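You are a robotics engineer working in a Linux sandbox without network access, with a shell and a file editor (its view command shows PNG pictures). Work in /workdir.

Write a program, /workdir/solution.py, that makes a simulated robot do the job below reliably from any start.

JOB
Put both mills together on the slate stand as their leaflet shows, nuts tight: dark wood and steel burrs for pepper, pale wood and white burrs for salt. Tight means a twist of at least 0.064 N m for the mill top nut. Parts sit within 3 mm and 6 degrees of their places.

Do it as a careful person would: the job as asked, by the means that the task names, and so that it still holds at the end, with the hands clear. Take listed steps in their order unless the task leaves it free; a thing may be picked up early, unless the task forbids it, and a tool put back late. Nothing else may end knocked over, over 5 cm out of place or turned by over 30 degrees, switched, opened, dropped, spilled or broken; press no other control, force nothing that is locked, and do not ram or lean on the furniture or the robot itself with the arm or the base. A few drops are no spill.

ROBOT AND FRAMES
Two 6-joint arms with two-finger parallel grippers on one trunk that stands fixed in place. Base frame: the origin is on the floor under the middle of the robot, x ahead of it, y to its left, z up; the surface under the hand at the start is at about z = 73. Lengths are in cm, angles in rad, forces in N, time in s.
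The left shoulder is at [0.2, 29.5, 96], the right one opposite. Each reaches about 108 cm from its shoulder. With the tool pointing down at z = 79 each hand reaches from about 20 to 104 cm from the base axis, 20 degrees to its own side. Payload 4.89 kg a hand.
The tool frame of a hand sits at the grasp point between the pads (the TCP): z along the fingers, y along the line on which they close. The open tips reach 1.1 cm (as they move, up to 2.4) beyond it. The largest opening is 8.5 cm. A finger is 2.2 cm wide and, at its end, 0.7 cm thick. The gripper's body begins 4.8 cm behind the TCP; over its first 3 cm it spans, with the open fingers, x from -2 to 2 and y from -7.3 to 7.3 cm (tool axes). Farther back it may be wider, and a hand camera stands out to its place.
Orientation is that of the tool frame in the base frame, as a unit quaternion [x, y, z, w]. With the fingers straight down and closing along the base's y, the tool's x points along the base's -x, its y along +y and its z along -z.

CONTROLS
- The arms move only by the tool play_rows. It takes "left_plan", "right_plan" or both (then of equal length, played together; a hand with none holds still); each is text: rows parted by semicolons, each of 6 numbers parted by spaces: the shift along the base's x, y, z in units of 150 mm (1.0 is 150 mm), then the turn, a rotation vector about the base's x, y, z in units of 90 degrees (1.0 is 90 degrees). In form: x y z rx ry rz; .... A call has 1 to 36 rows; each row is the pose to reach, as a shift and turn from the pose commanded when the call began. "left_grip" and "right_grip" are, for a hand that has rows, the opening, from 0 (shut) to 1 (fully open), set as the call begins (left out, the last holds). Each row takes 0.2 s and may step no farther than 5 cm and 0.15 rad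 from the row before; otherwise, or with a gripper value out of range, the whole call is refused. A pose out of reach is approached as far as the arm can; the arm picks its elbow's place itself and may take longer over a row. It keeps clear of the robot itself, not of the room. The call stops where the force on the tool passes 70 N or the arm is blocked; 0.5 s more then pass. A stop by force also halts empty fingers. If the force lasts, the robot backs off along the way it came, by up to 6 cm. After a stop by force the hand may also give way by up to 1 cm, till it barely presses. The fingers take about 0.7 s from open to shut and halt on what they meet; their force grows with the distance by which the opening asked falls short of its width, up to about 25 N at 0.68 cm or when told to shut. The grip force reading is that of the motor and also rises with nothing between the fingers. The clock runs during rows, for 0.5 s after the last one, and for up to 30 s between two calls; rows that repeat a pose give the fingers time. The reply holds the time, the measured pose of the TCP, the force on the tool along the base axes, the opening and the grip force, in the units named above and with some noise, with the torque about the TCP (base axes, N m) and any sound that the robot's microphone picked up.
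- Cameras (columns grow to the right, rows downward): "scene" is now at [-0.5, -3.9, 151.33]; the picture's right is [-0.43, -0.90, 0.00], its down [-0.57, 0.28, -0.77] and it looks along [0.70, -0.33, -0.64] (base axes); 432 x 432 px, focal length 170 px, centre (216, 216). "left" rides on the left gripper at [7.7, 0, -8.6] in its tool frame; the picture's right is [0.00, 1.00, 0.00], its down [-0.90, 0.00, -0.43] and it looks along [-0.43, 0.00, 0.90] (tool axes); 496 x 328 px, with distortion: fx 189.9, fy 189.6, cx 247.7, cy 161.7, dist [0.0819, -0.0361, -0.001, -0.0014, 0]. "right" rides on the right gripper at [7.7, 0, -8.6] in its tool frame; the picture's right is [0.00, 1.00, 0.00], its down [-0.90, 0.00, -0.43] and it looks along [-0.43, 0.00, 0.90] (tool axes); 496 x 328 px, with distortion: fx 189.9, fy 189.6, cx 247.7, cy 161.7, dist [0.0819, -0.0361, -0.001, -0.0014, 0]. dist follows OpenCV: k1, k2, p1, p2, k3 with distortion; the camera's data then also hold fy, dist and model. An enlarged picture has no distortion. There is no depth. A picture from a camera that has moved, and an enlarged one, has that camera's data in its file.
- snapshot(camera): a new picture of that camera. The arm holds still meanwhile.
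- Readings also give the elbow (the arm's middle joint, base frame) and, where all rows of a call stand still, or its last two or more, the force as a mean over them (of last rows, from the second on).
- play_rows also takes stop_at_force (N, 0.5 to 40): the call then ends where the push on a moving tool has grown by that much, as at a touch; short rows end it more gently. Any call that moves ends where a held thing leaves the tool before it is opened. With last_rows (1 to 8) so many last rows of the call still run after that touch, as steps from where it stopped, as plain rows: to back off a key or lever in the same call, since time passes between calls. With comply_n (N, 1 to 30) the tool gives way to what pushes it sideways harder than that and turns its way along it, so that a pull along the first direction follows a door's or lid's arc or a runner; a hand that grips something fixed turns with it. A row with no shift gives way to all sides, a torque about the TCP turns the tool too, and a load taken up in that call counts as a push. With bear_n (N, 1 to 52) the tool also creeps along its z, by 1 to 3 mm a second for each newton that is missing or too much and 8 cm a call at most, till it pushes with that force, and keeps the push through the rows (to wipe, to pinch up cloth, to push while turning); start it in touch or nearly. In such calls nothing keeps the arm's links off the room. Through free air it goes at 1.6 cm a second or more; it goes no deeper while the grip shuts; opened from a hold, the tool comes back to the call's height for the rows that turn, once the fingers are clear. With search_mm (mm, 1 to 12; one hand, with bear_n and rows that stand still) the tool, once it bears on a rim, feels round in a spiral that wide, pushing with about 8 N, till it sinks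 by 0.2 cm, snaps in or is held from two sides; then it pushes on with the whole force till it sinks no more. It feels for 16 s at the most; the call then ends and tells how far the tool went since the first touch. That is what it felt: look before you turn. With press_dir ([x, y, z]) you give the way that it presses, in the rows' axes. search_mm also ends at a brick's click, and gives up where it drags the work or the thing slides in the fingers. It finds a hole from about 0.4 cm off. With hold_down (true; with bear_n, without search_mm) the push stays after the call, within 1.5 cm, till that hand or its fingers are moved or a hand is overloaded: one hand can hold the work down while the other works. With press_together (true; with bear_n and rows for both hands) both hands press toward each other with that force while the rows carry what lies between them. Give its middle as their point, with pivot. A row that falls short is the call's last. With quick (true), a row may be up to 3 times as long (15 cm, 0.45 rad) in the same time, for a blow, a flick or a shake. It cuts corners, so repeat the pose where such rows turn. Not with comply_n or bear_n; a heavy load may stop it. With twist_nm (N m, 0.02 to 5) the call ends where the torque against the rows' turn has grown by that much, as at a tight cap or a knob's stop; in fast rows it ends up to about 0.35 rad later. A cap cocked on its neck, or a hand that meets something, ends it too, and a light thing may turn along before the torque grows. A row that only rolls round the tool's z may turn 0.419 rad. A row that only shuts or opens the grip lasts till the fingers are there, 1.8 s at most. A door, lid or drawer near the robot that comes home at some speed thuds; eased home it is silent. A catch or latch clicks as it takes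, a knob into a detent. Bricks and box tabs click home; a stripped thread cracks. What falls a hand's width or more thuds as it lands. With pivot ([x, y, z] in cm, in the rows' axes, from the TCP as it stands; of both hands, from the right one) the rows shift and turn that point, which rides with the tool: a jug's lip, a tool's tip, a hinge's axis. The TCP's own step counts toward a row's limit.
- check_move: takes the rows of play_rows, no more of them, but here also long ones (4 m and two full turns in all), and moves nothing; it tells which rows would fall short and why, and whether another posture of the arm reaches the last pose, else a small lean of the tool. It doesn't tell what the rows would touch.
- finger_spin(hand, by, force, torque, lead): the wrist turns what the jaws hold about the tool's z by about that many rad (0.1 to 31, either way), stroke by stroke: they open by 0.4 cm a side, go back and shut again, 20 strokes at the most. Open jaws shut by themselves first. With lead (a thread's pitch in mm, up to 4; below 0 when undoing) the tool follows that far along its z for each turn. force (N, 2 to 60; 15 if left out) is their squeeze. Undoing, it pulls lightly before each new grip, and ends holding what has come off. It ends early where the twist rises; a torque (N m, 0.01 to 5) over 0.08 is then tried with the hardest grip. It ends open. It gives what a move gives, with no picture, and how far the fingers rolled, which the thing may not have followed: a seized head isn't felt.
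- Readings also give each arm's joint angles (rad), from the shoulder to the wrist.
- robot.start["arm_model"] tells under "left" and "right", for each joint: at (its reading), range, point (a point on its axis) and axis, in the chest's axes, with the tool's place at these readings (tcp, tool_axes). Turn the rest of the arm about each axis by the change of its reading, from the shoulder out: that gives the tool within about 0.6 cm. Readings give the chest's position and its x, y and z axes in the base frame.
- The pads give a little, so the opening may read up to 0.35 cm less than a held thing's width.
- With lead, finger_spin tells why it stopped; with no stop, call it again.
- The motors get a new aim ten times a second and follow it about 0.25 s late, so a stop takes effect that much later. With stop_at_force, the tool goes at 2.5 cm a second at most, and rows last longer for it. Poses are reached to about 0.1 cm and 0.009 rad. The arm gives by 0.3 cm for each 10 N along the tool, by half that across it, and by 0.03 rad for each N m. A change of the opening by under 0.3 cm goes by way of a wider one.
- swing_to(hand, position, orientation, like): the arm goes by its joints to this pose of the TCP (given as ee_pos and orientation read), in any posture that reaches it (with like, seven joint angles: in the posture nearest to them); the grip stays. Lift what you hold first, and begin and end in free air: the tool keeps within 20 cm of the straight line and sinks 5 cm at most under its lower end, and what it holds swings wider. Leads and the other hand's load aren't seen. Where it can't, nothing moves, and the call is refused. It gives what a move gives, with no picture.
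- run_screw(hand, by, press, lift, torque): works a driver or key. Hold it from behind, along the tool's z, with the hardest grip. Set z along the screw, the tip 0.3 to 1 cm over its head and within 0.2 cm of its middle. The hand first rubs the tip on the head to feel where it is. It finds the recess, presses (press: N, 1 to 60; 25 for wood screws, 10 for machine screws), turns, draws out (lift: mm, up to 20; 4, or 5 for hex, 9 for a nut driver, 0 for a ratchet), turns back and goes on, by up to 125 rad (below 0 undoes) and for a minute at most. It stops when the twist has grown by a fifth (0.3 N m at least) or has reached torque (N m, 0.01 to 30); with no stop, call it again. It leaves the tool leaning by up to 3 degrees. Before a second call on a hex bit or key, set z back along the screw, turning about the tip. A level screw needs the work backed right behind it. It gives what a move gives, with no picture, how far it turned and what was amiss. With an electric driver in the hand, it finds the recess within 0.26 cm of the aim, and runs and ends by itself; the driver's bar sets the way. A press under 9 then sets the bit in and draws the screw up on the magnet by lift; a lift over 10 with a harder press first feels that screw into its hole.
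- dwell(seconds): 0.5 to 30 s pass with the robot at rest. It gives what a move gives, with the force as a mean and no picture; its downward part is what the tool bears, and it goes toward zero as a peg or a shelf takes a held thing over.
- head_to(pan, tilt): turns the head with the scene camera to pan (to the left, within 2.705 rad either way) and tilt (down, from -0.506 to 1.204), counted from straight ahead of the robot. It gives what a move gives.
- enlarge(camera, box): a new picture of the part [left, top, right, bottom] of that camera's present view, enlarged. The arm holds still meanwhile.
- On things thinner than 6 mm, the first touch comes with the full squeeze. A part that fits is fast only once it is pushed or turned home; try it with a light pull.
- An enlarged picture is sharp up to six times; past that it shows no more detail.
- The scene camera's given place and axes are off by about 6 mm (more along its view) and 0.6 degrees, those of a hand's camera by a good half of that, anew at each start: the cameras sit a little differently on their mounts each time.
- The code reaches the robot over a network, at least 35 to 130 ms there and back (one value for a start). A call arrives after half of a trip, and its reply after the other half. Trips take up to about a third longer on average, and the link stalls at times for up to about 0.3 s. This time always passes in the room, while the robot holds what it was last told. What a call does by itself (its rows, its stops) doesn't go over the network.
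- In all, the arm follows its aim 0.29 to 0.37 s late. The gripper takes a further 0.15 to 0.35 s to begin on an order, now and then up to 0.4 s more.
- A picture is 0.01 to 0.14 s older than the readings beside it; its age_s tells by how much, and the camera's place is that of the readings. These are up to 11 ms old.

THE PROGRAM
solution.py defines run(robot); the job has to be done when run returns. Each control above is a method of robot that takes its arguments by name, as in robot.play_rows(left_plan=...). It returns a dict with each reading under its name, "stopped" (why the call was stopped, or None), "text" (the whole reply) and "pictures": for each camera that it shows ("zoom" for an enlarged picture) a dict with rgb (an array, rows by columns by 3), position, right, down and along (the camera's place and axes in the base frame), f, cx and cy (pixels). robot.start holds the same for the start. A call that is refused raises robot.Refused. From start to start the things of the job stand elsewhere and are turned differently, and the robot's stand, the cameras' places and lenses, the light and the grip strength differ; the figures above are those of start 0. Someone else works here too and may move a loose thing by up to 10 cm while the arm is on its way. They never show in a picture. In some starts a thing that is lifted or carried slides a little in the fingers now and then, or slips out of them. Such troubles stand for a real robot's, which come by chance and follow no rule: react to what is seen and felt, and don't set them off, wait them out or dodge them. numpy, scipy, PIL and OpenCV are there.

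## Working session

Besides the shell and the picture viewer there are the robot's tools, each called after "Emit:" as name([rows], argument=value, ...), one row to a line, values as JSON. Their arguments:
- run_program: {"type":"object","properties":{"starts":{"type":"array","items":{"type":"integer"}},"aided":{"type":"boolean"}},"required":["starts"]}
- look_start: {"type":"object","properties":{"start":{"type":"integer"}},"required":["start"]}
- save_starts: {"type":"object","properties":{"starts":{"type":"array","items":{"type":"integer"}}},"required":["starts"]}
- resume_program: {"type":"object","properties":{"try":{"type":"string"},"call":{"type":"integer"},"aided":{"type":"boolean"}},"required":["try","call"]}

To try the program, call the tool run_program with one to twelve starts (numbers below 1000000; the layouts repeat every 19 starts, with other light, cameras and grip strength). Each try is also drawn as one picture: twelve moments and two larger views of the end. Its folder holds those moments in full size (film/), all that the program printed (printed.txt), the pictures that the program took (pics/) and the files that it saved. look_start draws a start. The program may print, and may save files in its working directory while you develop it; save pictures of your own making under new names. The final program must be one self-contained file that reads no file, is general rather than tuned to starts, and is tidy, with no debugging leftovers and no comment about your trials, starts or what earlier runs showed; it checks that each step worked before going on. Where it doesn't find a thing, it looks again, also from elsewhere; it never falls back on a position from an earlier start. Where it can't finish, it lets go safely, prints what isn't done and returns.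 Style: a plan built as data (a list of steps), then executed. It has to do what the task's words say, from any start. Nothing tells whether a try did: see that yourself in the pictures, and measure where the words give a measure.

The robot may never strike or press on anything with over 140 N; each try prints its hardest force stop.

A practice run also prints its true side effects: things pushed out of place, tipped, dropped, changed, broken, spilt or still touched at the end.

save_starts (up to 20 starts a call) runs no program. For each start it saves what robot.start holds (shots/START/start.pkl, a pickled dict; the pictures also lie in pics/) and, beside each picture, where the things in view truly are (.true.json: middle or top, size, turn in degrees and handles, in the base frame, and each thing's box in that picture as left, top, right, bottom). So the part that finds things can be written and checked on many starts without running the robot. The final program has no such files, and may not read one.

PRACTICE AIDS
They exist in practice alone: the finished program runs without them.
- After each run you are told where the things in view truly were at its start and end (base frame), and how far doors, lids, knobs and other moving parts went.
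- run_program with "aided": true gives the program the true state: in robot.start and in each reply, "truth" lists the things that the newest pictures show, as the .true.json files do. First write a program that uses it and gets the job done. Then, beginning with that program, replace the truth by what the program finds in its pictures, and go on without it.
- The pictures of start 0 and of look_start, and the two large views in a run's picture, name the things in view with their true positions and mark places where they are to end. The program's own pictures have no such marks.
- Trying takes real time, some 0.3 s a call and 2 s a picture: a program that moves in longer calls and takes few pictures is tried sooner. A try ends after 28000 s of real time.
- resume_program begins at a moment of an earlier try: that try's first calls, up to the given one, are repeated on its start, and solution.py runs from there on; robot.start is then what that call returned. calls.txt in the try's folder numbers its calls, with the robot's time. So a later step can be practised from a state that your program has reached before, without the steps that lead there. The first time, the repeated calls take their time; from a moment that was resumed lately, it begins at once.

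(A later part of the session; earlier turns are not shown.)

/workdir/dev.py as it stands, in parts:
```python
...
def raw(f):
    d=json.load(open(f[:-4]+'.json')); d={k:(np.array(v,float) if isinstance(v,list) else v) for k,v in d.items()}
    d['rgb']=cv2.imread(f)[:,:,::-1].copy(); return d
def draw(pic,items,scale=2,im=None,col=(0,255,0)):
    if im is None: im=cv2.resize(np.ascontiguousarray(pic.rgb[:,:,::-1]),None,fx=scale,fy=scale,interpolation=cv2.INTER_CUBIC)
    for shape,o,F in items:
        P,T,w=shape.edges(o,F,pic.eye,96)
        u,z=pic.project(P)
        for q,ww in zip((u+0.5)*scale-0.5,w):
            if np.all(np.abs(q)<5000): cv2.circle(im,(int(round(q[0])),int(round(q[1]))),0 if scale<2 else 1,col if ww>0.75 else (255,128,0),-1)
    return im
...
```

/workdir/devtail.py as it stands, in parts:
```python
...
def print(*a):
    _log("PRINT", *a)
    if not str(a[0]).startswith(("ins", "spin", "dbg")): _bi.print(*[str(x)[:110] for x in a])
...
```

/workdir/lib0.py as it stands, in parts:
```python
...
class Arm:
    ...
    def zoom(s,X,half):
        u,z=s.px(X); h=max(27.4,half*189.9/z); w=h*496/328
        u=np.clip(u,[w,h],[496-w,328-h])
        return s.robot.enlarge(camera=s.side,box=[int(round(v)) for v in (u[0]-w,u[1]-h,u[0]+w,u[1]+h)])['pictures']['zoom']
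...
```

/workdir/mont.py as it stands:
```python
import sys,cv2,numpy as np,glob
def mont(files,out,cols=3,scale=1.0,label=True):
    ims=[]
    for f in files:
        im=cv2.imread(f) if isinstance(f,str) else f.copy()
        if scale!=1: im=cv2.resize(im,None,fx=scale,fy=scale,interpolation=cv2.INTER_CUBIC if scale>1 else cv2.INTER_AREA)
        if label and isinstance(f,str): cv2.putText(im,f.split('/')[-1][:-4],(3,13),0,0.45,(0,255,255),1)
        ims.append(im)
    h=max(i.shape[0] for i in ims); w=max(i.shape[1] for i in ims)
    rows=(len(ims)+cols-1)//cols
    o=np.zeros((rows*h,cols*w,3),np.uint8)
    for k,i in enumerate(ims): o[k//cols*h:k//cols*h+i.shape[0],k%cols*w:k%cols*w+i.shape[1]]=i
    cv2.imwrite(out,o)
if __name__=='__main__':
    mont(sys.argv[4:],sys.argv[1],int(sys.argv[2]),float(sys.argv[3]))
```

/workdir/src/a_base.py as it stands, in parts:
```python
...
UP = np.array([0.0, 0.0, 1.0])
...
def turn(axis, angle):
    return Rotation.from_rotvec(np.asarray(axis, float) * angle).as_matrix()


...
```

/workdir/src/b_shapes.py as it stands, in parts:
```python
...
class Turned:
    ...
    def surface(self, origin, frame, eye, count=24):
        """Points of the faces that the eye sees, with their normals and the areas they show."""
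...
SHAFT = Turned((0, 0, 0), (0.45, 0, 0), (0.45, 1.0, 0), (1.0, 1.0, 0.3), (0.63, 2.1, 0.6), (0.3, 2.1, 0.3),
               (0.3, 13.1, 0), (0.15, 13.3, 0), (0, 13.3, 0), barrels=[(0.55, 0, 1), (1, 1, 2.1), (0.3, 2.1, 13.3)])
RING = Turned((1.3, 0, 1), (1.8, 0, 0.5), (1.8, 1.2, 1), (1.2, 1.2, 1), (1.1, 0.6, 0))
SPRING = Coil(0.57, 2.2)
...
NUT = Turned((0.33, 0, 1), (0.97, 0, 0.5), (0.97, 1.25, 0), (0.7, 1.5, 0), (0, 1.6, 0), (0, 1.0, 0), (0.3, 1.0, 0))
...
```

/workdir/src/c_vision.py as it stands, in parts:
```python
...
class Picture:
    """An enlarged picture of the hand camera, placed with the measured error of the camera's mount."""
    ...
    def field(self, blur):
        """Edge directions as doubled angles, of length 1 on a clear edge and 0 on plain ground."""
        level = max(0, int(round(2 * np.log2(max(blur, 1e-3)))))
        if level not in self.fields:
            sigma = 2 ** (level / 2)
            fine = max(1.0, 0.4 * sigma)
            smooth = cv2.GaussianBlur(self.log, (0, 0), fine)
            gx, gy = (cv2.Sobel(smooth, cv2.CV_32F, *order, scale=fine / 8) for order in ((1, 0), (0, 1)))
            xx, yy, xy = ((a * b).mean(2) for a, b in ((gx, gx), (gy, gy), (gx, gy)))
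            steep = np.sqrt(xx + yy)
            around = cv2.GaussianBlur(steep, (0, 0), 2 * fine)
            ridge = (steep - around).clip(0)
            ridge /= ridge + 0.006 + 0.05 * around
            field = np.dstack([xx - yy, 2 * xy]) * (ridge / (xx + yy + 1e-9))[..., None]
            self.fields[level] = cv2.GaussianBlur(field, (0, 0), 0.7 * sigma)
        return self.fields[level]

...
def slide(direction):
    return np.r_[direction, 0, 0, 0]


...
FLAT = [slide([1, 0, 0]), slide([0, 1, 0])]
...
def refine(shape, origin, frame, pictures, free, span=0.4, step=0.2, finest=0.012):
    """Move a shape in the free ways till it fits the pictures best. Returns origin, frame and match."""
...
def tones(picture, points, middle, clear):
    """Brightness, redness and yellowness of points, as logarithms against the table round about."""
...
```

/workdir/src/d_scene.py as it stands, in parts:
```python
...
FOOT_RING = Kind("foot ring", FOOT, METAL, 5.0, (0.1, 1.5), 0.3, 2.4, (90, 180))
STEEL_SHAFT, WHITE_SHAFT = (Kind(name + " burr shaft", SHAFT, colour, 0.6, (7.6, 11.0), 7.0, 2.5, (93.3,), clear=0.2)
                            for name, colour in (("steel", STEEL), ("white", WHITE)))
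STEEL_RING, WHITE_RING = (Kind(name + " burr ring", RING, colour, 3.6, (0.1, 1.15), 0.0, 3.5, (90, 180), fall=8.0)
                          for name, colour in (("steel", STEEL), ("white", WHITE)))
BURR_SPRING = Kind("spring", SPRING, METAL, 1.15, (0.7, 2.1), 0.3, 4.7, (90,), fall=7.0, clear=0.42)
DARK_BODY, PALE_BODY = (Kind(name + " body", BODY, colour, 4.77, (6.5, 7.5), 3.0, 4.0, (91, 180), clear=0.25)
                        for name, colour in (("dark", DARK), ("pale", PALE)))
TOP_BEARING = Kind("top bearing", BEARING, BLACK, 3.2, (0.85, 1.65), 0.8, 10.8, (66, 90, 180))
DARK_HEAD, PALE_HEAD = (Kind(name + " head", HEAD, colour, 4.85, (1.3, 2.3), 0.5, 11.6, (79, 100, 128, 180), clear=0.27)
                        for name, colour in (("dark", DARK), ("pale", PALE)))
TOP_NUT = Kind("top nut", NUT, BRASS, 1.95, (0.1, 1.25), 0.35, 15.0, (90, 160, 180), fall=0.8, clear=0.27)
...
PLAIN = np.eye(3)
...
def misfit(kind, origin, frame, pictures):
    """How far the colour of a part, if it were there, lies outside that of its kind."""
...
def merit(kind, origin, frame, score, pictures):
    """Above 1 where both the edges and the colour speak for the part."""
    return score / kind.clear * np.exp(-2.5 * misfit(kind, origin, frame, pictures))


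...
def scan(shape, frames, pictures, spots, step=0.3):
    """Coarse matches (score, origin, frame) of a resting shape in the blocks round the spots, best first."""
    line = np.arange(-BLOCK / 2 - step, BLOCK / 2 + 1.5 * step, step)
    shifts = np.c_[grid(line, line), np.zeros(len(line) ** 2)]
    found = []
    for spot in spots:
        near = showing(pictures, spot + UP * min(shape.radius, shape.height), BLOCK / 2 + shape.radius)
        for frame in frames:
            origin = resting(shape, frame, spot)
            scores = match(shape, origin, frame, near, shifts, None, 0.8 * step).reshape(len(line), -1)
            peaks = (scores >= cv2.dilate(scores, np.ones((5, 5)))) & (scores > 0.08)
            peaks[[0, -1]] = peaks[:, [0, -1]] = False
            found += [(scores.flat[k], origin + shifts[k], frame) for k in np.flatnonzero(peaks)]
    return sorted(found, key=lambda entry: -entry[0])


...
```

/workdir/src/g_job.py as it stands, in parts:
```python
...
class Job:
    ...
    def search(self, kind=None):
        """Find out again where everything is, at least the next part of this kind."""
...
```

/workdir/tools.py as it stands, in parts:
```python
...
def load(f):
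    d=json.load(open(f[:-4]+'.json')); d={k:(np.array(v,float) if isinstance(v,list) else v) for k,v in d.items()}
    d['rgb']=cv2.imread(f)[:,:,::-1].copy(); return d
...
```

View /workdir/runs/012_start2/film.png

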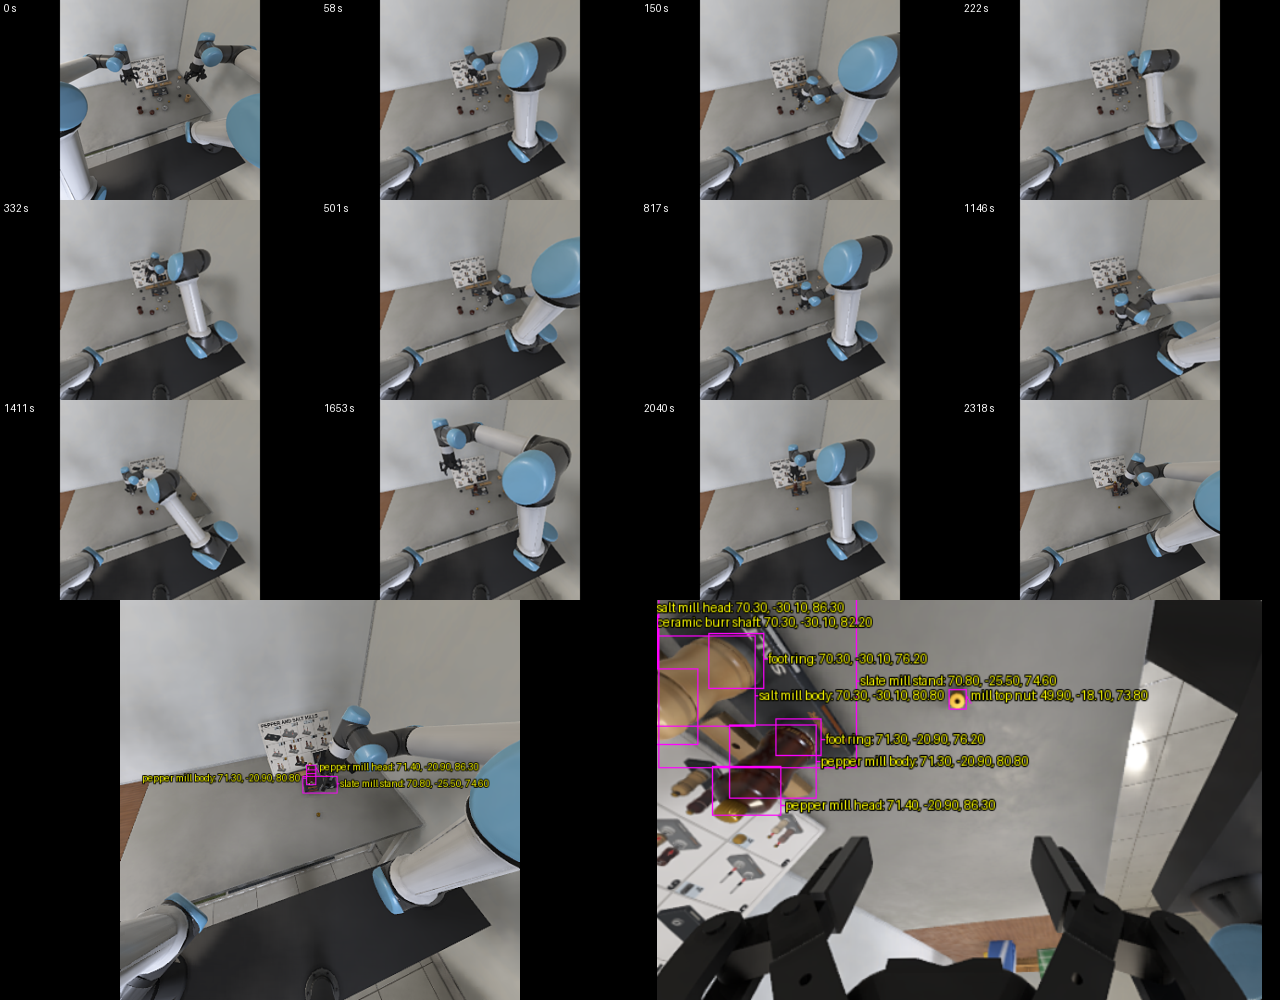

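```bash
cd /workdir && ls -la --time-style=full-iso runs/012_start2/solution.py runs/012_start2/film.png solution.py | cut -c30-; grep -v "examine\|play_rows\|look_at_load" runs/012_start2/log.txt | sed -n 1,125p | cut -c1-150 | sed 's/(, ) //; s/  */ /g' | awk 'NR<75 || NR>95' | head -110
```

```text
879 1970-01-01 00:00:00.000000000 +0000 runs/012_start2/film.png
122 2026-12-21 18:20:41.072325412 +0000 runs/012_start2/solution.py
122 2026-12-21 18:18:33.365446415 +0000 solution.py
[0 t0] park_left_hand 
[1 t5] find_stand 
[2 t7] photograph_table list6
[47 t34] find_room list36 -> [array([ 57.6, -66. , 73. ]), array([109.8, 20.4, 73. ]), array([ 87.38, -22.58, 73. ])] cpu5
[47 t34] measure_sockets 
[62 t78] find_room list36 -> [array([ 53.7, -65.7, 73. ]), array([109.8, 20.7, 73. ]), array([ 87. , -22.2, 73. ])] cpu4
[62 t78] search 
[62 t78] find_parts list36 1.0 -> [] cpu44
[67 t122] inspect <white burr shaft [ 81.63 -33.78 80.25] z1.00> -> <white burr shaft [ 81.7 -33.66 80.25] z1.00> cpu0
[72 t131] inspect <steel burr shaft [ 81.67 -22.32 80.25] z1.00> -> <steel burr shaft [ 81.68 -22.27 80.25] z1.00> cpu0
[76 t140] inspect <foot ring [ 59.86 -21.96 73.78] z1.00> -> <foot ring [ 59.88 -21.85 73.78] z1.00> cpu1
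[81 t150] inspect <top nut [ 48.91 -15.96 73.8 ] z1.00> -> <top nut [ 48.86 -15.91 73.8 ] z1.00> cpu1
[88 t164] inspect <foot ring [ 47.26 -23.31 73.78] z1.00> -> <foot ring [ 47.26 -23.24 73.78] z1.00> cpu1
[92 t173] inspect <top nut [ 53.68 -30.48 73.8 ] z1.00> -> <top nut [ 53.73 -30.34 73.8 ] z1.00> cpu1
[98 t185] inspect <top bearing [ 57.5 -44.99 73.85] z1.00> -> <top bearing [ 57.54 -44.89 73.85] z1.00> cpu1
[105 t199] inspect <pale body [ 49.29 -49.26 76.8 ] z1.00> -> <pale body None z0.00> cpu1
[111 t218] inspect <white burr ring [ 70.81 -49.71 73.6 ] z1.00> -> <white burr ring [ 70.89 -49.58 73.6 ] z1.00> cpu1
[116 t228] inspect <spring [ 80.45 -53.61 74.1 ] z1.00> -> <spring [ 80.54 -53.48 74.1 ] z1.00> cpu1
[120 t236] inspect <pale head [ 87.09 -59.31 74.7 ] z1.00> -> <pale head [ 87.14 -59.22 74.7 ] z1.00> cpu1
[126 t252] inspect <top bearing [78.65 -5.39 73.85] z1.00> -> <top bearing [78.58 -5.31 73.85] z1.00> cpu1
[132 t265] inspect <steel burr ring [66.72 -5.95 73.6 ] z1.00> -> <steel burr ring None z0.00> cpu1
[137 t275] inspect <dark body [50.79 0.57 76.8 ] z1.00> -> <dark body [50.68 0.67 76.8 ] z1.00> cpu1
[141 t284] inspect <dark head [46.4 -9.7 74.7] z1.00> -> <dark head [46.31 -9.63 74.7 ] z1.00> cpu1
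[147 t298] inspect <spring [77.56 4.36 74.1 ] z1.00> -> <spring [77.43 4.47 74.1 ] z1.00> cpu1
[147 t298] find_parts list36 0.8 -> ['steel burr ring', 'pale body'] cpu239
[147 t298] find_parts list36 0.6 -> ['pale body'] cpu185
[152 t338] inspect <steel burr ring [ 84.12 -13.61 76.4 ] z0.00> -> <steel burr ring None z0.00> cpu1
[152 t338] photograph_table list6
[196 t370] stays <foot ring [ 59.88 -21.85 73.78] z1.00> list36 0.3 -> True cpu0
[196 t370] stays <steel burr shaft [ 81.68 -22.27 80.25] z1.00> list36 0.3 -> True cpu0
[196 t370] stays <spring [77.43 4.47 74.1 ] z1.00> list36 0.3 -> True cpu0
[196 t370] stays <dark body [50.68 0.67 76.8 ] z1.00> list36 0.3 -> True cpu0
[196 t370] stays <top bearing [78.58 -5.31 73.85] z1.00> list36 0.3 -> True cpu0
[196 t370] stays <dark head [46.31 -9.63 74.7 ] z1.00> list36 0.3 -> True cpu0
[196 t370] stays <top nut [ 53.73 -30.34 73.8 ] z1.00> list36 0.3 -> True cpu0
[196 t370] stays <foot ring [ 47.26 -23.24 73.78] z1.00> list36 0.3 -> True cpu0
[196 t370] stays <white burr shaft [ 81.7 -33.66 80.25] z1.00> list36 0.3 -> True cpu0
[196 t370] stays <white burr ring [ 70.89 -49.58 73.6 ] z1.00> list36 0.3 -> True cpu0
[196 t370] stays <spring [ 80.54 -53.48 74.1 ] z1.00> list36 0.3 -> True cpu0
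[196 t370] stays <top bearing [ 57.54 -44.89 73.85] z1.00> list36 0.3 -> True cpu0
[196 t370] stays <pale head [ 87.14 -59.22 74.7 ] z1.00> list36 0.3 -> False cpu0
[196 t370] stays <top nut [ 48.86 -15.91 73.8 ] z1.00> list36 0.3 -> True cpu0
[196 t370] stays <thing [ 81.68 -18.79 73.8 ] z1.00> list36 0.3 -> True cpu0
[196 t370] stays <thing [ 81.64 -37.2 73.8 ] z1.00> list36 0.3 -> True cpu0
[196 t370] find_parts list36 1.0 -> [] cpu10
[201 t394] inspect <steel burr ring [66.69 -5.95 73.6 ] z1.00> -> <steel burr ring None z0.00> cpu1
[205 t405] inspect <pale body [ 49.36 -56.58 76.8 ] z1.00> -> <pale body [ 49.48 -56.52 76.8 ] z1.00> cpu1
[211 t419] inspect <pale head [ 87.01 -59.5 74.7 ] z1.00> -> <pale head [ 87.14 -59.2 74.7 ] z1.00> cpu1
[211 t419] find_parts list36 0.8 -> [] cpu47
[217 t466] inspect <steel burr ring [ 25.21 -15.36 74.8 ] z0.00> -> <steel burr ring None z0.00> cpu1
[217 t466] find_parts list36 0.6 -> [] cpu51
[221 t506] inspect <steel burr ring [ 47.34 -23.46 75.15] z1.00> -> <steel burr ring None z0.00> cpu0
[221 t506] photograph_table list6
[266 t534] stays <foot ring [ 59.88 -21.85 73.78] z1.00> list36 0.3 -> True cpu1
[266 t534] stays <steel burr shaft [ 81.68 -22.27 80.25] z1.00> list36 0.3 -> True cpu0
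[266 t534] stays <spring [77.43 4.47 74.1 ] z1.00> list36 0.3 -> True cpu0
[266 t534] stays <dark body [50.68 0.67 76.8 ] z1.00> list36 0.3 -> True cpu0
[266 t534] stays <top bearing [78.58 -5.31 73.85] z1.00> list36 0.3 -> True cpu0
[266 t534] stays <dark head [46.31 -9.63 74.7 ] z1.00> list36 0.3 -> True cpu0
[266 t534] stays <top nut [ 53.73 -30.34 73.8 ] z1.00> list36 0.3 -> True cpu0
[266 t534] stays <foot ring [ 47.26 -23.24 73.78] z1.00> list36 0.3 -> True cpu0
[266 t534] stays <white burr shaft [ 81.7 -33.66 80.25] z1.00> list36 0.3 -> True cpu0
[266 t534] stays <white burr ring [ 70.89 -49.58 73.6 ] z1.00> list36 0.3 -> True cpu0
[266 t534] stays <spring [ 80.54 -53.48 74.1 ] z1.00> list36 0.3 -> True cpu0
[266 t534] stays <pale body [ 49.48 -56.52 76.8 ] z1.00> list36 0.3 -> True cpu0
[266 t534] stays <top bearing [ 57.54 -44.89 73.85] z1.00> list36 0.3 -> True cpu0
[266 t534] stays <pale head [ 87.14 -59.2 74.7 ] z1.00> list36 0.3 -> True cpu0
[266 t534] stays <top nut [ 48.86 -15.91 73.8 ] z1.00> list36 0.3 -> True cpu0
[266 t534] stays <thing [ 81.68 -18.79 73.8 ] z1.00> list36 0.3 -> True cpu0
[266 t534] stays <thing [ 81.64 -37.2 73.8 ] z1.00> list36 0.3 -> True cpu0
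[266 t534] find_parts list36 1.0 -> [] cpu6
[270 t554] inspect <steel burr ring [66.72 -5.95 73.6 ] z1.00> -> <steel burr ring None z0.00> cpu1
[270 t554] find_parts list36 0.8 -> ['steel burr ring'] cpu52
[270 t554] find_parts list36 0.6 -> [] cpu43
[329 t656] find_parts list36 0.8 -> [] cpu47
[336 t703] inspect <steel burr ring [ 25.14 -15.4 74.8 ] z0.00> -> <steel burr ring None z0.00> cpu1
[336 t703] find_parts list36 0.6 -> [] cpu43
[342 t746] inspect <steel burr ring [ 28.02 -11.46 74.8 ] z0.00> -> <steel burr ring None z0.00> cpu0
[342 t746] fit -1 foot ring
[342 t746] choose foot ring [ 71.29 -20.96 75.4 ]
[342 t746] choose -> (<foot ring [ 59.88 -21.85 73.78] z1.00>, pose[ 59.88 -21.85 75.41][0. 0.], <foot ring [-0. 0. 1.63] z-1.00>) cpu5
[342 t746] take <foot ring [ 59.88 -21.85 73.78] z1.00> pose[ 59.88 -21.85 75.41][0. 0.] <foot ring [-0. 0. 1.63] z-1.00>
[345 t756] stays <foot ring [ 59.88 -21.85 73.78] z1.00> () 0.3 -> True cpu0
[353 t770] insert -1
[361 t782] PRINT ins foot ring -1 rise 0.0 left -0.01 True [5. 0.]
[361 t782] let_go 
[363 t786] seated foot ring -1
[368 t796] seated -> True cpu0
[368 t796] fit 1 foot ring
[368 t796] choose foot ring [ 70.26 -30.1 75.4 ]
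[368 t796] choose -> (<foot ring [ 47.26 -23.24 73.78] z1.00>, pose[ 47.26 -23.24 75.41][0. 0.], <foot ring [-0. 0. 1.63] z-1.00>) cpu3
[368 t796] take <foot ring [ 47.26 -23.24 73.78] z1.00> pose[ 47.26 -23.24 75.41][0. 0.] <foot ring [-0. 0. 1.63] z-1.00>
[371 t804] stays <foot ring [ 47.26 -23.24 73.78] z1.00> () 0.3 -> True cpu0
[380 t819] insert 1
[388 t833] PRINT ins foot ring 1 rise 0.0 left -0.0 True [5. 0.]
[388 t833] let_go 
[390 t836] seated foot ring 1
[394 t845] seated -> True cpu0
[394 t845] fit -1 steel burr shaft
[394 t845] choose steel burr shaft [ 71.29 -20.96 75.5 ]
[394 t845] choose -> (<steel burr shaft [ 81.68 -22.27 80.25] z1.00>, pose[ 81.68 -22.27 84.34][0. 0.], <steel burr shaft [-0. 0. 4.09] z-1
[394 t845] take <steel burr shaft [ 81.68 -22.27 80.25] z1.00> pose[ 81.68 -22.27 84.34][0. 0.] <steel burr shaft [-0. 0. 4.09] z-1.00>
[397 t854] stays <steel burr shaft [ 81.68 -22.27 80.25] z1.00> () 0.3 -> True cpu0
[402 t863] insert -1
```

```bash
cd /workdir && cat >> dev.py <<'E'

NAME={'steel burr shaft':STEEL_SHAFT,'ceramic burr shaft':WHITE_SHAFT,'steel burr ring':STEEL_RING,'ceramic burr ring':WHITE_RING,'foot ring':FOOT_RING,'burr spring':BURR_SPRING,'pepper mill body':DARK_BODY,'salt mill body':PALE_BODY,'top bearing':TOP_BEARING,'pepper mill head':DARK_HEAD,'salt mill head':PALE_HEAD,'mill top nut':TOP_NUT}
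KIND={k.name:k for k in NAME.values()}
import re,itertools
class Shot(dict):
    __getattr__=dict.get
    def pic(s): return Picture(raw(s['file']),s['mount'])
def shots(run):
    D=[Shot(d) for d in pickle.load(open(f'/workdir/runs/{run}/pics.pkl','rb'))]
    fs=sorted(glob.glob(f'/workdir/runs/{run}/pics/*zoom.png'),key=lambda f:int(os.path.basename(f).split('_')[0]))
    assert len(fs)==len(D),(len(fs),len(D))
    for d,f in zip(D,fs): d['file']=f; d['what'],d['args']=d['stack'][-1]; d['run']=run
    return D
def groups(run,what):
    out=[]
    for k,g in itertools.groupby(shots(run),key=lambda d:(d.what,d.args,str(d.stack[:-1]))):
        if k[0]==what: out.append(list(g))
    return out
def parse(args):
    m=re.search(r'<([a-z ]+) \[([^\]]*)\] z(\S+)>',args); return KIND[m[1]],np.array(m[2].split(),float),float(m[3])
E
export OMP_NUM_THREADS=1; cat > t16.py <<'E'
from dev import *
ims=[]
for run in sys.argv[1:]:
    seen=set()
    for g in groups(run,'examine'):
        kind,mid,z=parse(g[0].args)
        T=[t for d in g for t in d.truth or [] if NAME.get(t['name']) is kind and np.linalg.norm(np.array(t['centre'])-mid)<0.7]
        if not T or z<0.9 or (kind,tuple(mid.round())) in seen: continue
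        seen.add((kind,tuple(mid.round())))
        ps=[d.pic() for d in g[:2]]; c=np.array(T[0]['centre']); sh=kind.shape
        o,F,s=refine(sh,np.r_[c[:2],mid[2]-sh.height/2],PLAIN,ps,FLAT,0.3,0.15,0.01)
        inv=turn((0,1,0),np.pi)
        si=refine(sh,o+UP*sh.height,inv,ps,FLAT,0.3,0.15,0.01)[2]
        vals=[]
        for p in ps:
            P,_,a=sh.surface(o,F,p.eye)
            if sh is SHAFT: a=a*(np.abs((P-o)[:,2]-1.55)<0.45)
            t=tones(p,P,o,sh.radius); ok=~np.isnan(t[:,0])&(a>0)
            if ok.any():
                q=np.quantile(t[ok],[.25,.5],axis=0,weights=a[ok],method='inverted_cdf'); vals.append(np.r_[q[0,0],q[1,1:]].round(2).tolist())
        print(run[-3:],f'{kind.name:17s} tilt{T[0]["tilt"]} err',(o-c)[:2].round(2),f's{s:.2f} inv{si:.2f} mis{misfit(kind,o,F,ps):.2f} m{merit(kind,o,F,s,ps):.2f}',vals)
        if kind.shape in (RING,NUT,SPRING): ims+=[draw(p,[(sh,o,F)],1)[44:284,128:368] for p in ps]
mont(ims,'pics/a.png',6,1.0)
E
python t16.py 012_start2 012_start5
```

```text
rt2 white burr shaft  tilt0 err [0.   0.04] s0.48 inv0.28 mis0.00 m2.38 [[-0.12999999523162842, -0.05999999865889549, -0.07000000029802322], [0.38999998569488525, -0.07000000029802322, -0.09000000357627869]]
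rt2 steel burr shaft  tilt0 err [0.   0.04] s0.55 inv0.27 mis0.00 m2.73 [[-0.44999998807907104, -0.029999999329447746, -0.07000000029802322], [-0.550000011920929, 0.07999999821186066, 0.07999999821186066]]
rt2 foot ring         tilt0 err [-0.02  0.06] s0.42 inv0.29 mis0.00 m1.39 [[-0.1599999964237213, -0.009999999776482582, -0.009999999776482582], [-0.09000000357627869, -0.019999999552965164, -0.029999999329447746]]
rt2 top nut           tilt0 err [-0.04  0.  ] s0.34 inv0.14 mis0.00 m1.26 [[-0.47999998927116394, 0.23000000417232513, 0.8100000023841858], [-0.5799999833106995, 0.2199999988079071, 0.7699999809265137]]
rt2 foot ring         tilt0 err [-0.04  0.06] s0.42 inv0.27 mis0.00 m1.39 [[-0.20999999344348907, -0.009999999776482582, -0.009999999776482582], [-0.15000000596046448, -0.009999999776482582, -0.019999999552965164]]
rt2 top bearing       tilt0 err [-0.06  0.02] s0.30 inv0.13 mis0.00 m1.00 [[-0.6800000071525574, -0.009999999776482582, -0.029999999329447746], [-0.8999999761581421, -0.019999999552965164, -0.03999999910593033]]
rt2 white burr ring   tilt0 err [-0.02  0.02] s0.32 inv0.28 mis0.00 m1.06 [[0.019999999552965164, -0.0, 0.009999999776482582], [0.1599999964237213, 0.0, 0.009999999776482582]]
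rt2 spring            tilt0 err [0.06 0.02] s0.83 inv0.83 mis0.00 m1.98 [[-0.25, -0.009999999776482582, -0.0], [-0.17000000178813934, -0.009999999776482582, -0.0]]
rt2 pale head         tilt0 err [ 0.04 -0.02] s0.30 inv0.11 mis0.00 m1.11 [[0.03999999910593033, 0.18000000715255737, 0.2800000011920929], [-0.019999999552965164, 0.1899999976158142, 0.28999999165534973]]
rt2 top bearing       tilt0 err [-0.13  0.  ] s0.32 inv0.13 mis0.00 m1.06 [[-0.8700000047683716, -0.019999999552965164, -0.03999999910593033], [-1.0800000429153442, -0.0, -0.009999999776482582]]
rt2 steel burr ring   tilt0 err [-0.04 -0.04] s0.28 inv0.26 mis0.00 m0.92 [[-0.8299999833106995, -0.019999999552965164, -0.029999999329447746], [-0.6600000262260437, -0.03999999910593033, -0.07000000029802322]]
rt2 dark body         tilt0 err [-0.04  0.07] s0.42 inv0.14 mis0.00 m1.68 [[-1.0399999618530273, 0.2800000011920929, 0.03999999910593033], [-1.2699999809265137, 0.18000000715255737, 0.03999999910593033]]
rt2 dark head         tilt0 err [-0.09  0.07] s0.37 inv0.12 mis0.00 m1.39 [[-1.1200000047683716, 0.17000000178813934, 0.029999999329447746], [-0.9800000190734863, 0.30000001192092896, 0.05000000074505806]]
rt2 spring            tilt0 err [-0.08  0.08] s0.86 inv0.86 mis0.00 m2.05 [[-0.3700000047683716, -0.009999999776482582, -0.009999999776482582], [-0.3799999952316284, -0.0, -0.0]]
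rt2 pale body         tilt0 err [-0.02  0.09] s0.35 inv0.12 mis0.00 m1.38 [[-0.23999999463558197, 0.1899999976158142, 0.2800000011920929], [-0.14000000059604645, 0.20000000298023224, 0.28999999165534973]]
rt2 pale head         tilt0 err [0.06 0.  ] s0.29 inv0.12 mis0.00 m1.06 [[-0.019999999552965164, 0.1899999976158142, 0.28999999165534973], [0.029999999329447746, 0.18000000715255737, 0.2800000011920929]]
rt2 top nut           tilt180 err [ 0.28 -0.06] s0.24 inv0.30 mis0.00 m0.89 [[-0.5099999904632568, 0.23000000417232513, 0.8100000023841858], [-0.7300000190734863, 0.07000000029802322, 0.6000000238418579]]
rt5 spring            tilt0 err [-0.04 -0.06] s0.82 inv0.82 mis0.00 m1.95 [[-0.44999998807907104, -0.009999999776482582, -0.009999999776482582], [-0.28999999165534973, -0.009999999776482582, -0.019999999552965164]]
rt5 white burr shaft  tilt0 err [-0.02 -0.06] s0.49 inv0.24 mis0.00 m2.45 [[0.12999999523162842, -0.09000000357627869, -0.11999999731779099], [-0.30000001192092896, -0.029999999329447746, -0.029999999329447746]]
rt5 white burr ring   tilt0 err [-0.04 -0.02] s0.31 inv0.28 mis0.00 m1.04 [[-0.12999999523162842, 0.0, 0.009999999776482582], [0.10999999940395355, 0.0, 0.009999999776482582]]
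rt5 top nut           tilt0 err [-0.06 -0.04] s0.35 inv0.16 mis0.00 m1.30 [[-0.4699999988079071, 0.23000000417232513, 0.7799999713897705], [-0.5199999809265137, 0.23000000417232513, 0.8100000023841858]]
rt5 top bearing       tilt0 err [-0.02 -0.06] s0.33 inv0.13 mis0.00 m1.10 [[-0.9900000095367432, -0.019999999552965164, -0.03999999910593033], [-0.9300000071525574, -0.019999999552965164, -0.03999999910593033]]
rt5 foot ring         tilt0 err [-0.06 -0.07] s0.42 inv0.28 mis0.00 m1.39 [[-0.09000000357627869, -0.009999999776482582, -0.009999999776482582], [-0.14000000059604645, -0.009999999776482582, -0.019999999552965164]]
rt5 pale body         tilt0 err [-0.07  0.08] s0.33 inv0.12 mis0.00 m1.30 [[-0.2199999988079071, 0.18000000715255737, 0.28999999165534973], [-0.5600000023841858, 0.18000000715255737, 0.28999999165534973]]
rt5 pale head         tilt0 err [-0.07  0.  ] s0.30 inv0.13 mis0.00 m1.11 [[-0.05000000074505806, 0.18000000715255737, 0.30000001192092896], [-0.5, 0.17000000178813934, 0.2800000011920929]]
rt5 top nut           tilt0 err [-0.06 -0.06] s0.34 inv0.16 mis0.00 m1.26 [[-0.6600000262260437, 0.23000000417232513, 0.7799999713897705], [-0.4399999976158142, 0.23000000417232513, 0.8100000023841858]]
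rt5 top bearing       tilt0 err [-0.09 -0.02] s0.33 inv0.12 mis0.00 m1.11 [[-1.0499999523162842, -0.019999999552965164, -0.03999999910593033], [-1.1200000047683716, -0.0, -0.019999999552965164]]
rt5 dark head         tilt0 err [ 0.   -0.02] s0.36 inv0.12 mis0.00 m1.33 [[-1.2000000476837158, 0.20999999344348907, 0.029999999329447746], [-1.1100000143051147, 0.25, 0.029999999329447746]]
rt5 foot ring         tilt0 err [0.02 0.04] s0.38 inv0.24 mis0.00 m1.26 [[-0.27000001072883606, -0.009999999776482582, -0.019999999552965164], [-0.3700000047683716, -0.009999999776482582, -0.029999999329447746]]
rt5 steel burr ring   tilt0 err [-0.04 -0.04] s0.31 inv0.27 mis0.00 m1.03 [[-0.9100000262260437, -0.019999999552965164, -0.029999999329447746], [-0.7699999809265137, -0.029999999329447746, -0.05999999865889549]]
rt5 dark body         tilt0 err [0.   0.02] s0.41 inv0.14 mis0.00 m1.64 [[-1.0399999618530273, 0.25, 0.029999999329447746], [-1.2999999523162842, 0.1899999976158142, 0.029999999329447746]]
rt5 spring            tilt0 err [ 0.02 -0.02] s0.74 inv0.74 mis0.00 m1.76 [[-0.33000001311302185, -0.009999999776482582, -0.009999999776482582], [-0.10999999940395355, -0.0, -0.009999999776482582]]
rt5 steel burr shaft  tilt0 err [ 0.04 -0.04] s0.48 inv0.23 mis0.00 m2.38 [[-0.6399999856948853, -0.03999999910593033, -0.09000000357627869], [-0.7799999713897705, -0.009999999776482582, -0.05000000074505806]]
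rt5 foot ring         tilt0 err [-0.02  0.06] s0.39 inv0.24 mis0.00 m1.28 [[-0.27000001072883606, -0.009999999776482582, -0.019999999552965164], [-0.3700000047683716, -0.009999999776482582, -0.029999999329447746]]
rt5 pale body         tilt0 err [-0.06  0.02] s0.34 inv0.12 mis0.00 m1.38 [[-0.5099999904632568, 0.18000000715255737, 0.2800000011920929], [-0.20999999344348907, 0.1899999976158142, 0.30000001192092896]]
```

View /workdir/pics/a.png

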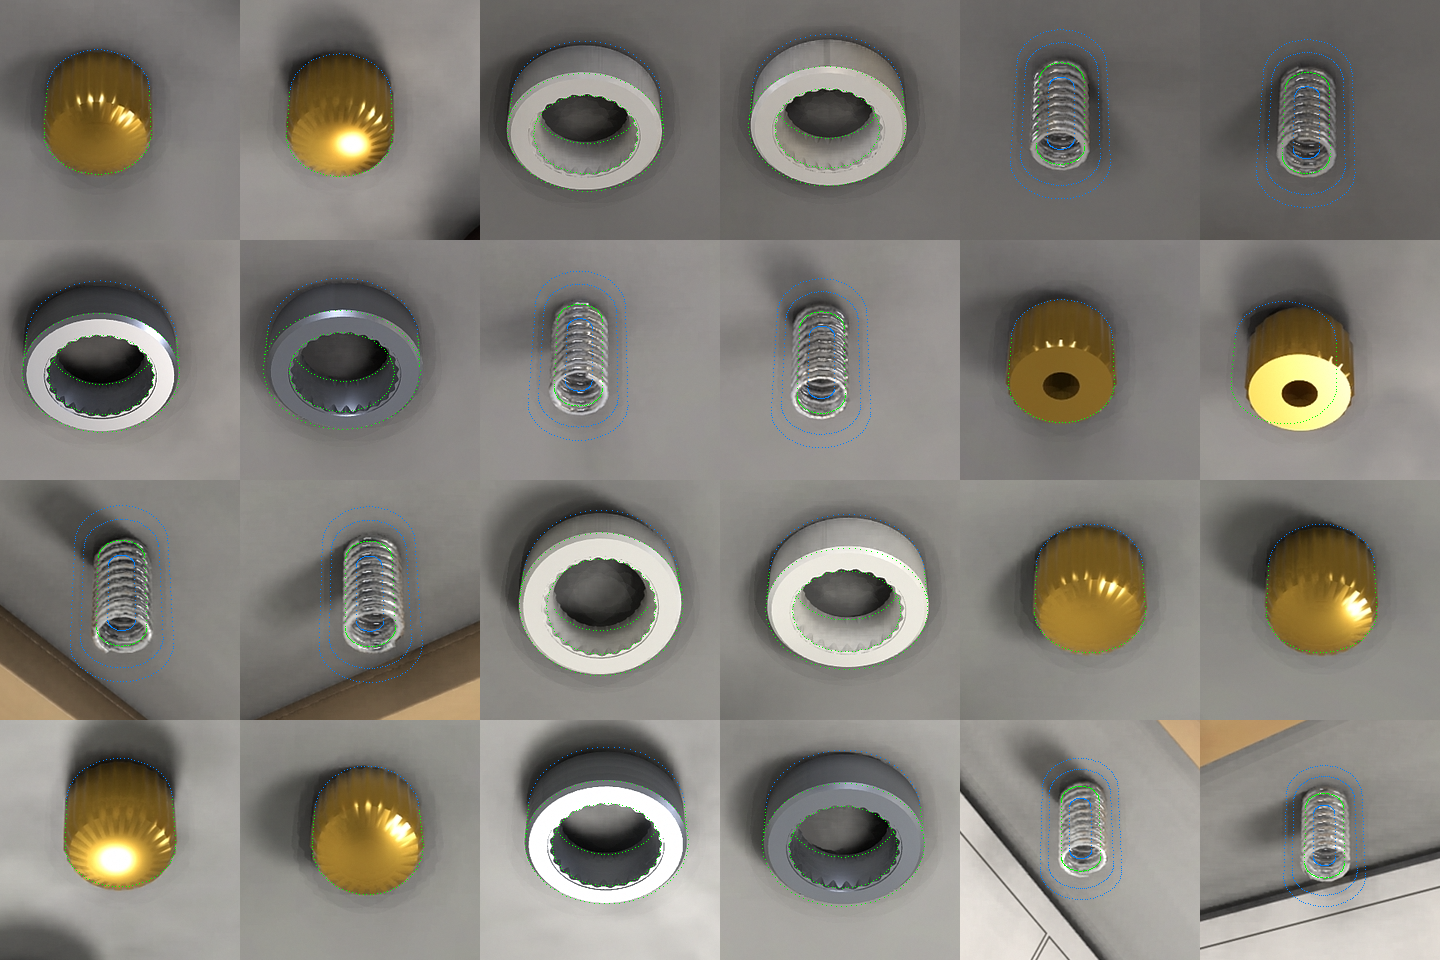

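```bash
cd /workdir && export OMP_NUM_THREADS=1; sed -i 's/            self.fields\[level\] = cv2.GaussianBlur(field, (0, 0), 0.7 \* sigma)/            self.fields[level] = cv2.GaussianBlur(field, (0, 0), 0.7 * sigma) * min(sigma, 2.5) ** 0.5/' src/c_vision.py && sed -i 's/& (scores > 0.08)/\& (scores > 0.12)/' src/d_scene.py; cat e8.py | head -40; ls runs/011_start2/pics/*.png | wc -l; python mont.py pics/a.png 8 0.4 runs/011_start2/pics/*zoom.png; cat > t17.py <<'E'
from dev import *
ims=[]
for run in sys.argv[1:]:
    for d in shots(run):
        if d.what!='look_at_load': continue
        kind=KIND[d.load[0]]; sh=kind.shape; o=d.place+d.frame@d.load[1]; F=d.frame@d.load[2]; mid=o+F[:,2]*sh.height/2
        T=sorted([t for t in d.truth or [] if NAME.get(t['name']) is kind],key=lambda t:np.linalg.norm(t['centre']-mid))
        p=d.pic()
        o2,F2,s=refine(sh,o,F,[p],[slide(d.frame[:,0]),slide(d.frame[:,1]),slide(d.frame[:,2])],0.3,0.1,0.01)
        print(run[-3:],d.call,d.args.strip(),f'{kind.name:16s}','tilt',round(np.degrees(np.arcsin(d.frame[2,0]))),'true-pred',((T[0]['centre']-mid)@d.frame).round(2) if T else None,T and T[0]['tilt'],'fit-pred',((o2-o)@d.frame).round(2),f's{s:.2f}')
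        if 'hover' in d.args and run==sys.argv[1]: ims.append(draw(p,[(sh,o,F)],1)[:,60:436])
mont(ims,'pics/b.png',5,0.8)
E
python t17.py 012_start2 012_start5 | grep hover
```

```text
def run(robot):
    L=Arm(robot,'left'); A=Arm(robot,'right')
    d=np.radians
    L.go([50,30,104],step=4.5); A.take(L.r)
    X=np.array([60,-12,101.])
    L.view(X,38,d(-90),d(12),hold=3); A.take(L.r)
    def pick(xy,ztip,w,sq=0.7):
        R=DOWN
        A.go([xy[0],xy[1],98],R,grip=min(8.5,w+1.6),step=4.5)
        z=ztip+tipz(w)
        A.go([xy[0],xy[1],z+1],R,hold=3); A.go([xy[0],xy[1],z],R,step=0.5)
        A.grip(max(0,w-sq))
        A.go([A.p[0],A.p[1],101]); A.go(X,rz(d(0))@DOWN,hold=3); A.log('side')
        L.take(A.r); L.zoom(A.p+[0,0,-2.5 if w>0.7 else -11.5],4.5 if w>4.7 and ztip>78 else 2.5)
        A.zoom(A.p+[0,0,-2.5 if w>0.7 else -11.5],3)
        A.go(X+[0,-3,0],rx(d(75))@DOWN,hold=3); A.log('under')
        L.take(A.r); L.zoom(A.p+A.R[:,2]*(2.5 if ztip<78 else 7 if w>1 else 11.5),3)
        A.go(X+[0,-3,0],rx(d(102))@DOWN,hold=3)
        L.take(A.r); L.zoom(A.p+A.R[:,2]*(2.5 if ztip<78 else 7 if w>1 else 11.5),3)
        A.go([xy[0],xy[1],101],R,hold=2)
        A.go([xy[0],xy[1],z+2],R,hold=3); A.go([xy[0],xy[1],z],R,step=0.3,stop_at_force=4); A.grip(w+1.6); A.go([xy[0],xy[1],98],R)
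    pick((59.9,-21.9),73.4,5.0)
    pick((66.7,-5.9),73.2,3.6)
    pick((50.7,0.6),78.6,4.8)
    pick((78.7,-5.3),73.6,3.2)
    pick((46.4,-9.7),73.9,4.9)
    pick((48.9,-15.9),73.35,2.0)
    pick((81.7,-22.3),83.6,0.6)
31
rt2 357 hover foot ring        tilt 1 true-pred [-0.04  0.03 -0.07] 0 fit-pred [-0.01  0.03  0.04] s0.60
rt2 383 hover foot ring        tilt 0 true-pred [-0.04  0.03 -0.06] 0 fit-pred [-0.04  0.05  0.05] s0.60
rt2 406 hover steel burr shaft tilt 0 true-pred [0.04 0.02 0.01] 0 fit-pred [ 0.07  0.1  -0.16] s0.38
rt2 435 hover white burr shaft tilt 0 true-pred [-0.04  0.08 -0.03] 0 fit-pred [ 0.02  0.12 -0.11] s0.40
rt2 644 hover steel burr ring  tilt 0 true-pred [-0.11  0.02  0.02] 0 fit-pred [-0.06  0.05  0.12] s0.41
rt2 673 hover white burr ring  tilt -5 true-pred [-0.07  0.02  0.04] 0 fit-pred [-0.36  0.04  0.48] s0.35
rt2 705 hover spring           tilt 0 true-pred [-0.04 -0.06  0.04] 0 fit-pred [ 0.08  0.26 -0.48] s0.53
rt2 742 hover spring           tilt -25 true-pred [ 0.04 -0.05 -0.04] 0 fit-pred [ 0.35  0.21 -0.48] s0.48
rt2 771 hover dark body        tilt -1 true-pred [-0.01  0.02  0.01] 0 fit-pred [-0.08  0.06  0.09] s0.41
rt2 866 hover pale body        tilt -41 true-pred [0.05 0.04 0.05] 0 fit-pred [ 0.06  0.01 -0.  ] s0.42
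rt2 895 hover top bearing      tilt 0 true-pred [-0.12  0.01 -0.04] 1 fit-pred [-0.14  0.04  0.15] s0.54
rt2 917 hover top bearing      tilt 0 true-pred [-0.06 -0.02  0.04] 1 fit-pred [-0.16  0.03  0.2 ] s0.52
rt2 944 hover dark head        tilt 0 true-pred [-0.11 -0.02 -0.04] 0 fit-pred [ 0.    0.05 -0.1 ] s0.42
rt2 970 hover pale head        tilt -30 true-pred [ 0.02 -0.02  0.01] 0 fit-pred [ 0.05 -0.01 -0.02] s0.47
rt2 1000 hover top nut          tilt 0 true-pred [21.84  6.91 17.86] 0 fit-pred [-0.09  0.04  0.05] s0.52
rt5 227 hover foot ring        tilt 0 true-pred [-0.03 -0.   -0.06] 0 fit-pred [-0.05 -0.04  0.05] s0.56
rt5 249 hover foot ring        tilt -20 true-pred [ 0.09  0.05 -0.04] 0 fit-pred [ 0.01 -0.01 -0.04] s0.50
rt5 272 hover steel burr shaft tilt 0 true-pred [-0.05 -0.   -0.02] 0 fit-pred [ 0.06 -0.09 -0.17] s0.37
rt5 299 hover white burr shaft tilt 0 true-pred [0.   0.02 0.01] 0 fit-pred [ 0.05 -0.11 -0.06] s0.37
rt5 326 hover steel burr ring  tilt 0 true-pred [-0.05 -0.05  0.02] 0 fit-pred [-0.07 -0.04  0.15] s0.40
rt5 360 hover white burr ring  tilt 0 true-pred [-0.11  0.01 -0.03] 0 fit-pred [-0.45  0.    0.47] s0.34
rt5 386 hover spring           tilt 0 true-pred [-0.02 -0.04 -0.01] 0 fit-pred [ 0.22 -0.36 -0.45] s0.43
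rt5 418 hover spring           tilt 0 true-pred [ 0.05 -0.03  0.02] 0 fit-pred [ 0.08 -0.28 -0.05] s0.60
rt5 448 hover dark body        tilt 0 true-pred [ 0.07 -0.03  0.04] 0 fit-pred [ 0.01 -0.05  0.01] s0.43
rt5 542 hover pale body        tilt 10 true-pred [-0.03 -0.03  0.05] 0 fit-pred [ 0.06 -0.   -0.09] s0.41
rt5 568 hover top bearing      tilt 0 true-pred [-0.12  0.03 -0.01] 0 fit-pred [-0.17 -0.04  0.2 ] s0.57
rt5 593 hover top bearing      tilt -5 true-pred [-0.05 -0.05  0.05] 0 fit-pred [-0.06 -0.01  0.15] s0.51
rt5 616 hover dark head        tilt 0 true-pred [ 0.02 -0.02 -0.01] 0 fit-pred [ 0.08 -0.03 -0.06] s0.44
rt5 640 hover pale head        tilt 15 true-pred [-0.05 -0.03 -0.02] 0 fit-pred [ 0.04 -0.04 -0.16] s0.51
rt5 664 hover top nut          tilt 0 true-pred [-0.02  0.04  0.04] 0 fit-pred [-0.04 -0.   -0.01] s0.55
rt5 694 hover top nut          tilt 0 true-pred [-0.04 -0.    0.02] 0 fit-pred [-0.09 -0.01  0.1 ] s0.63
```

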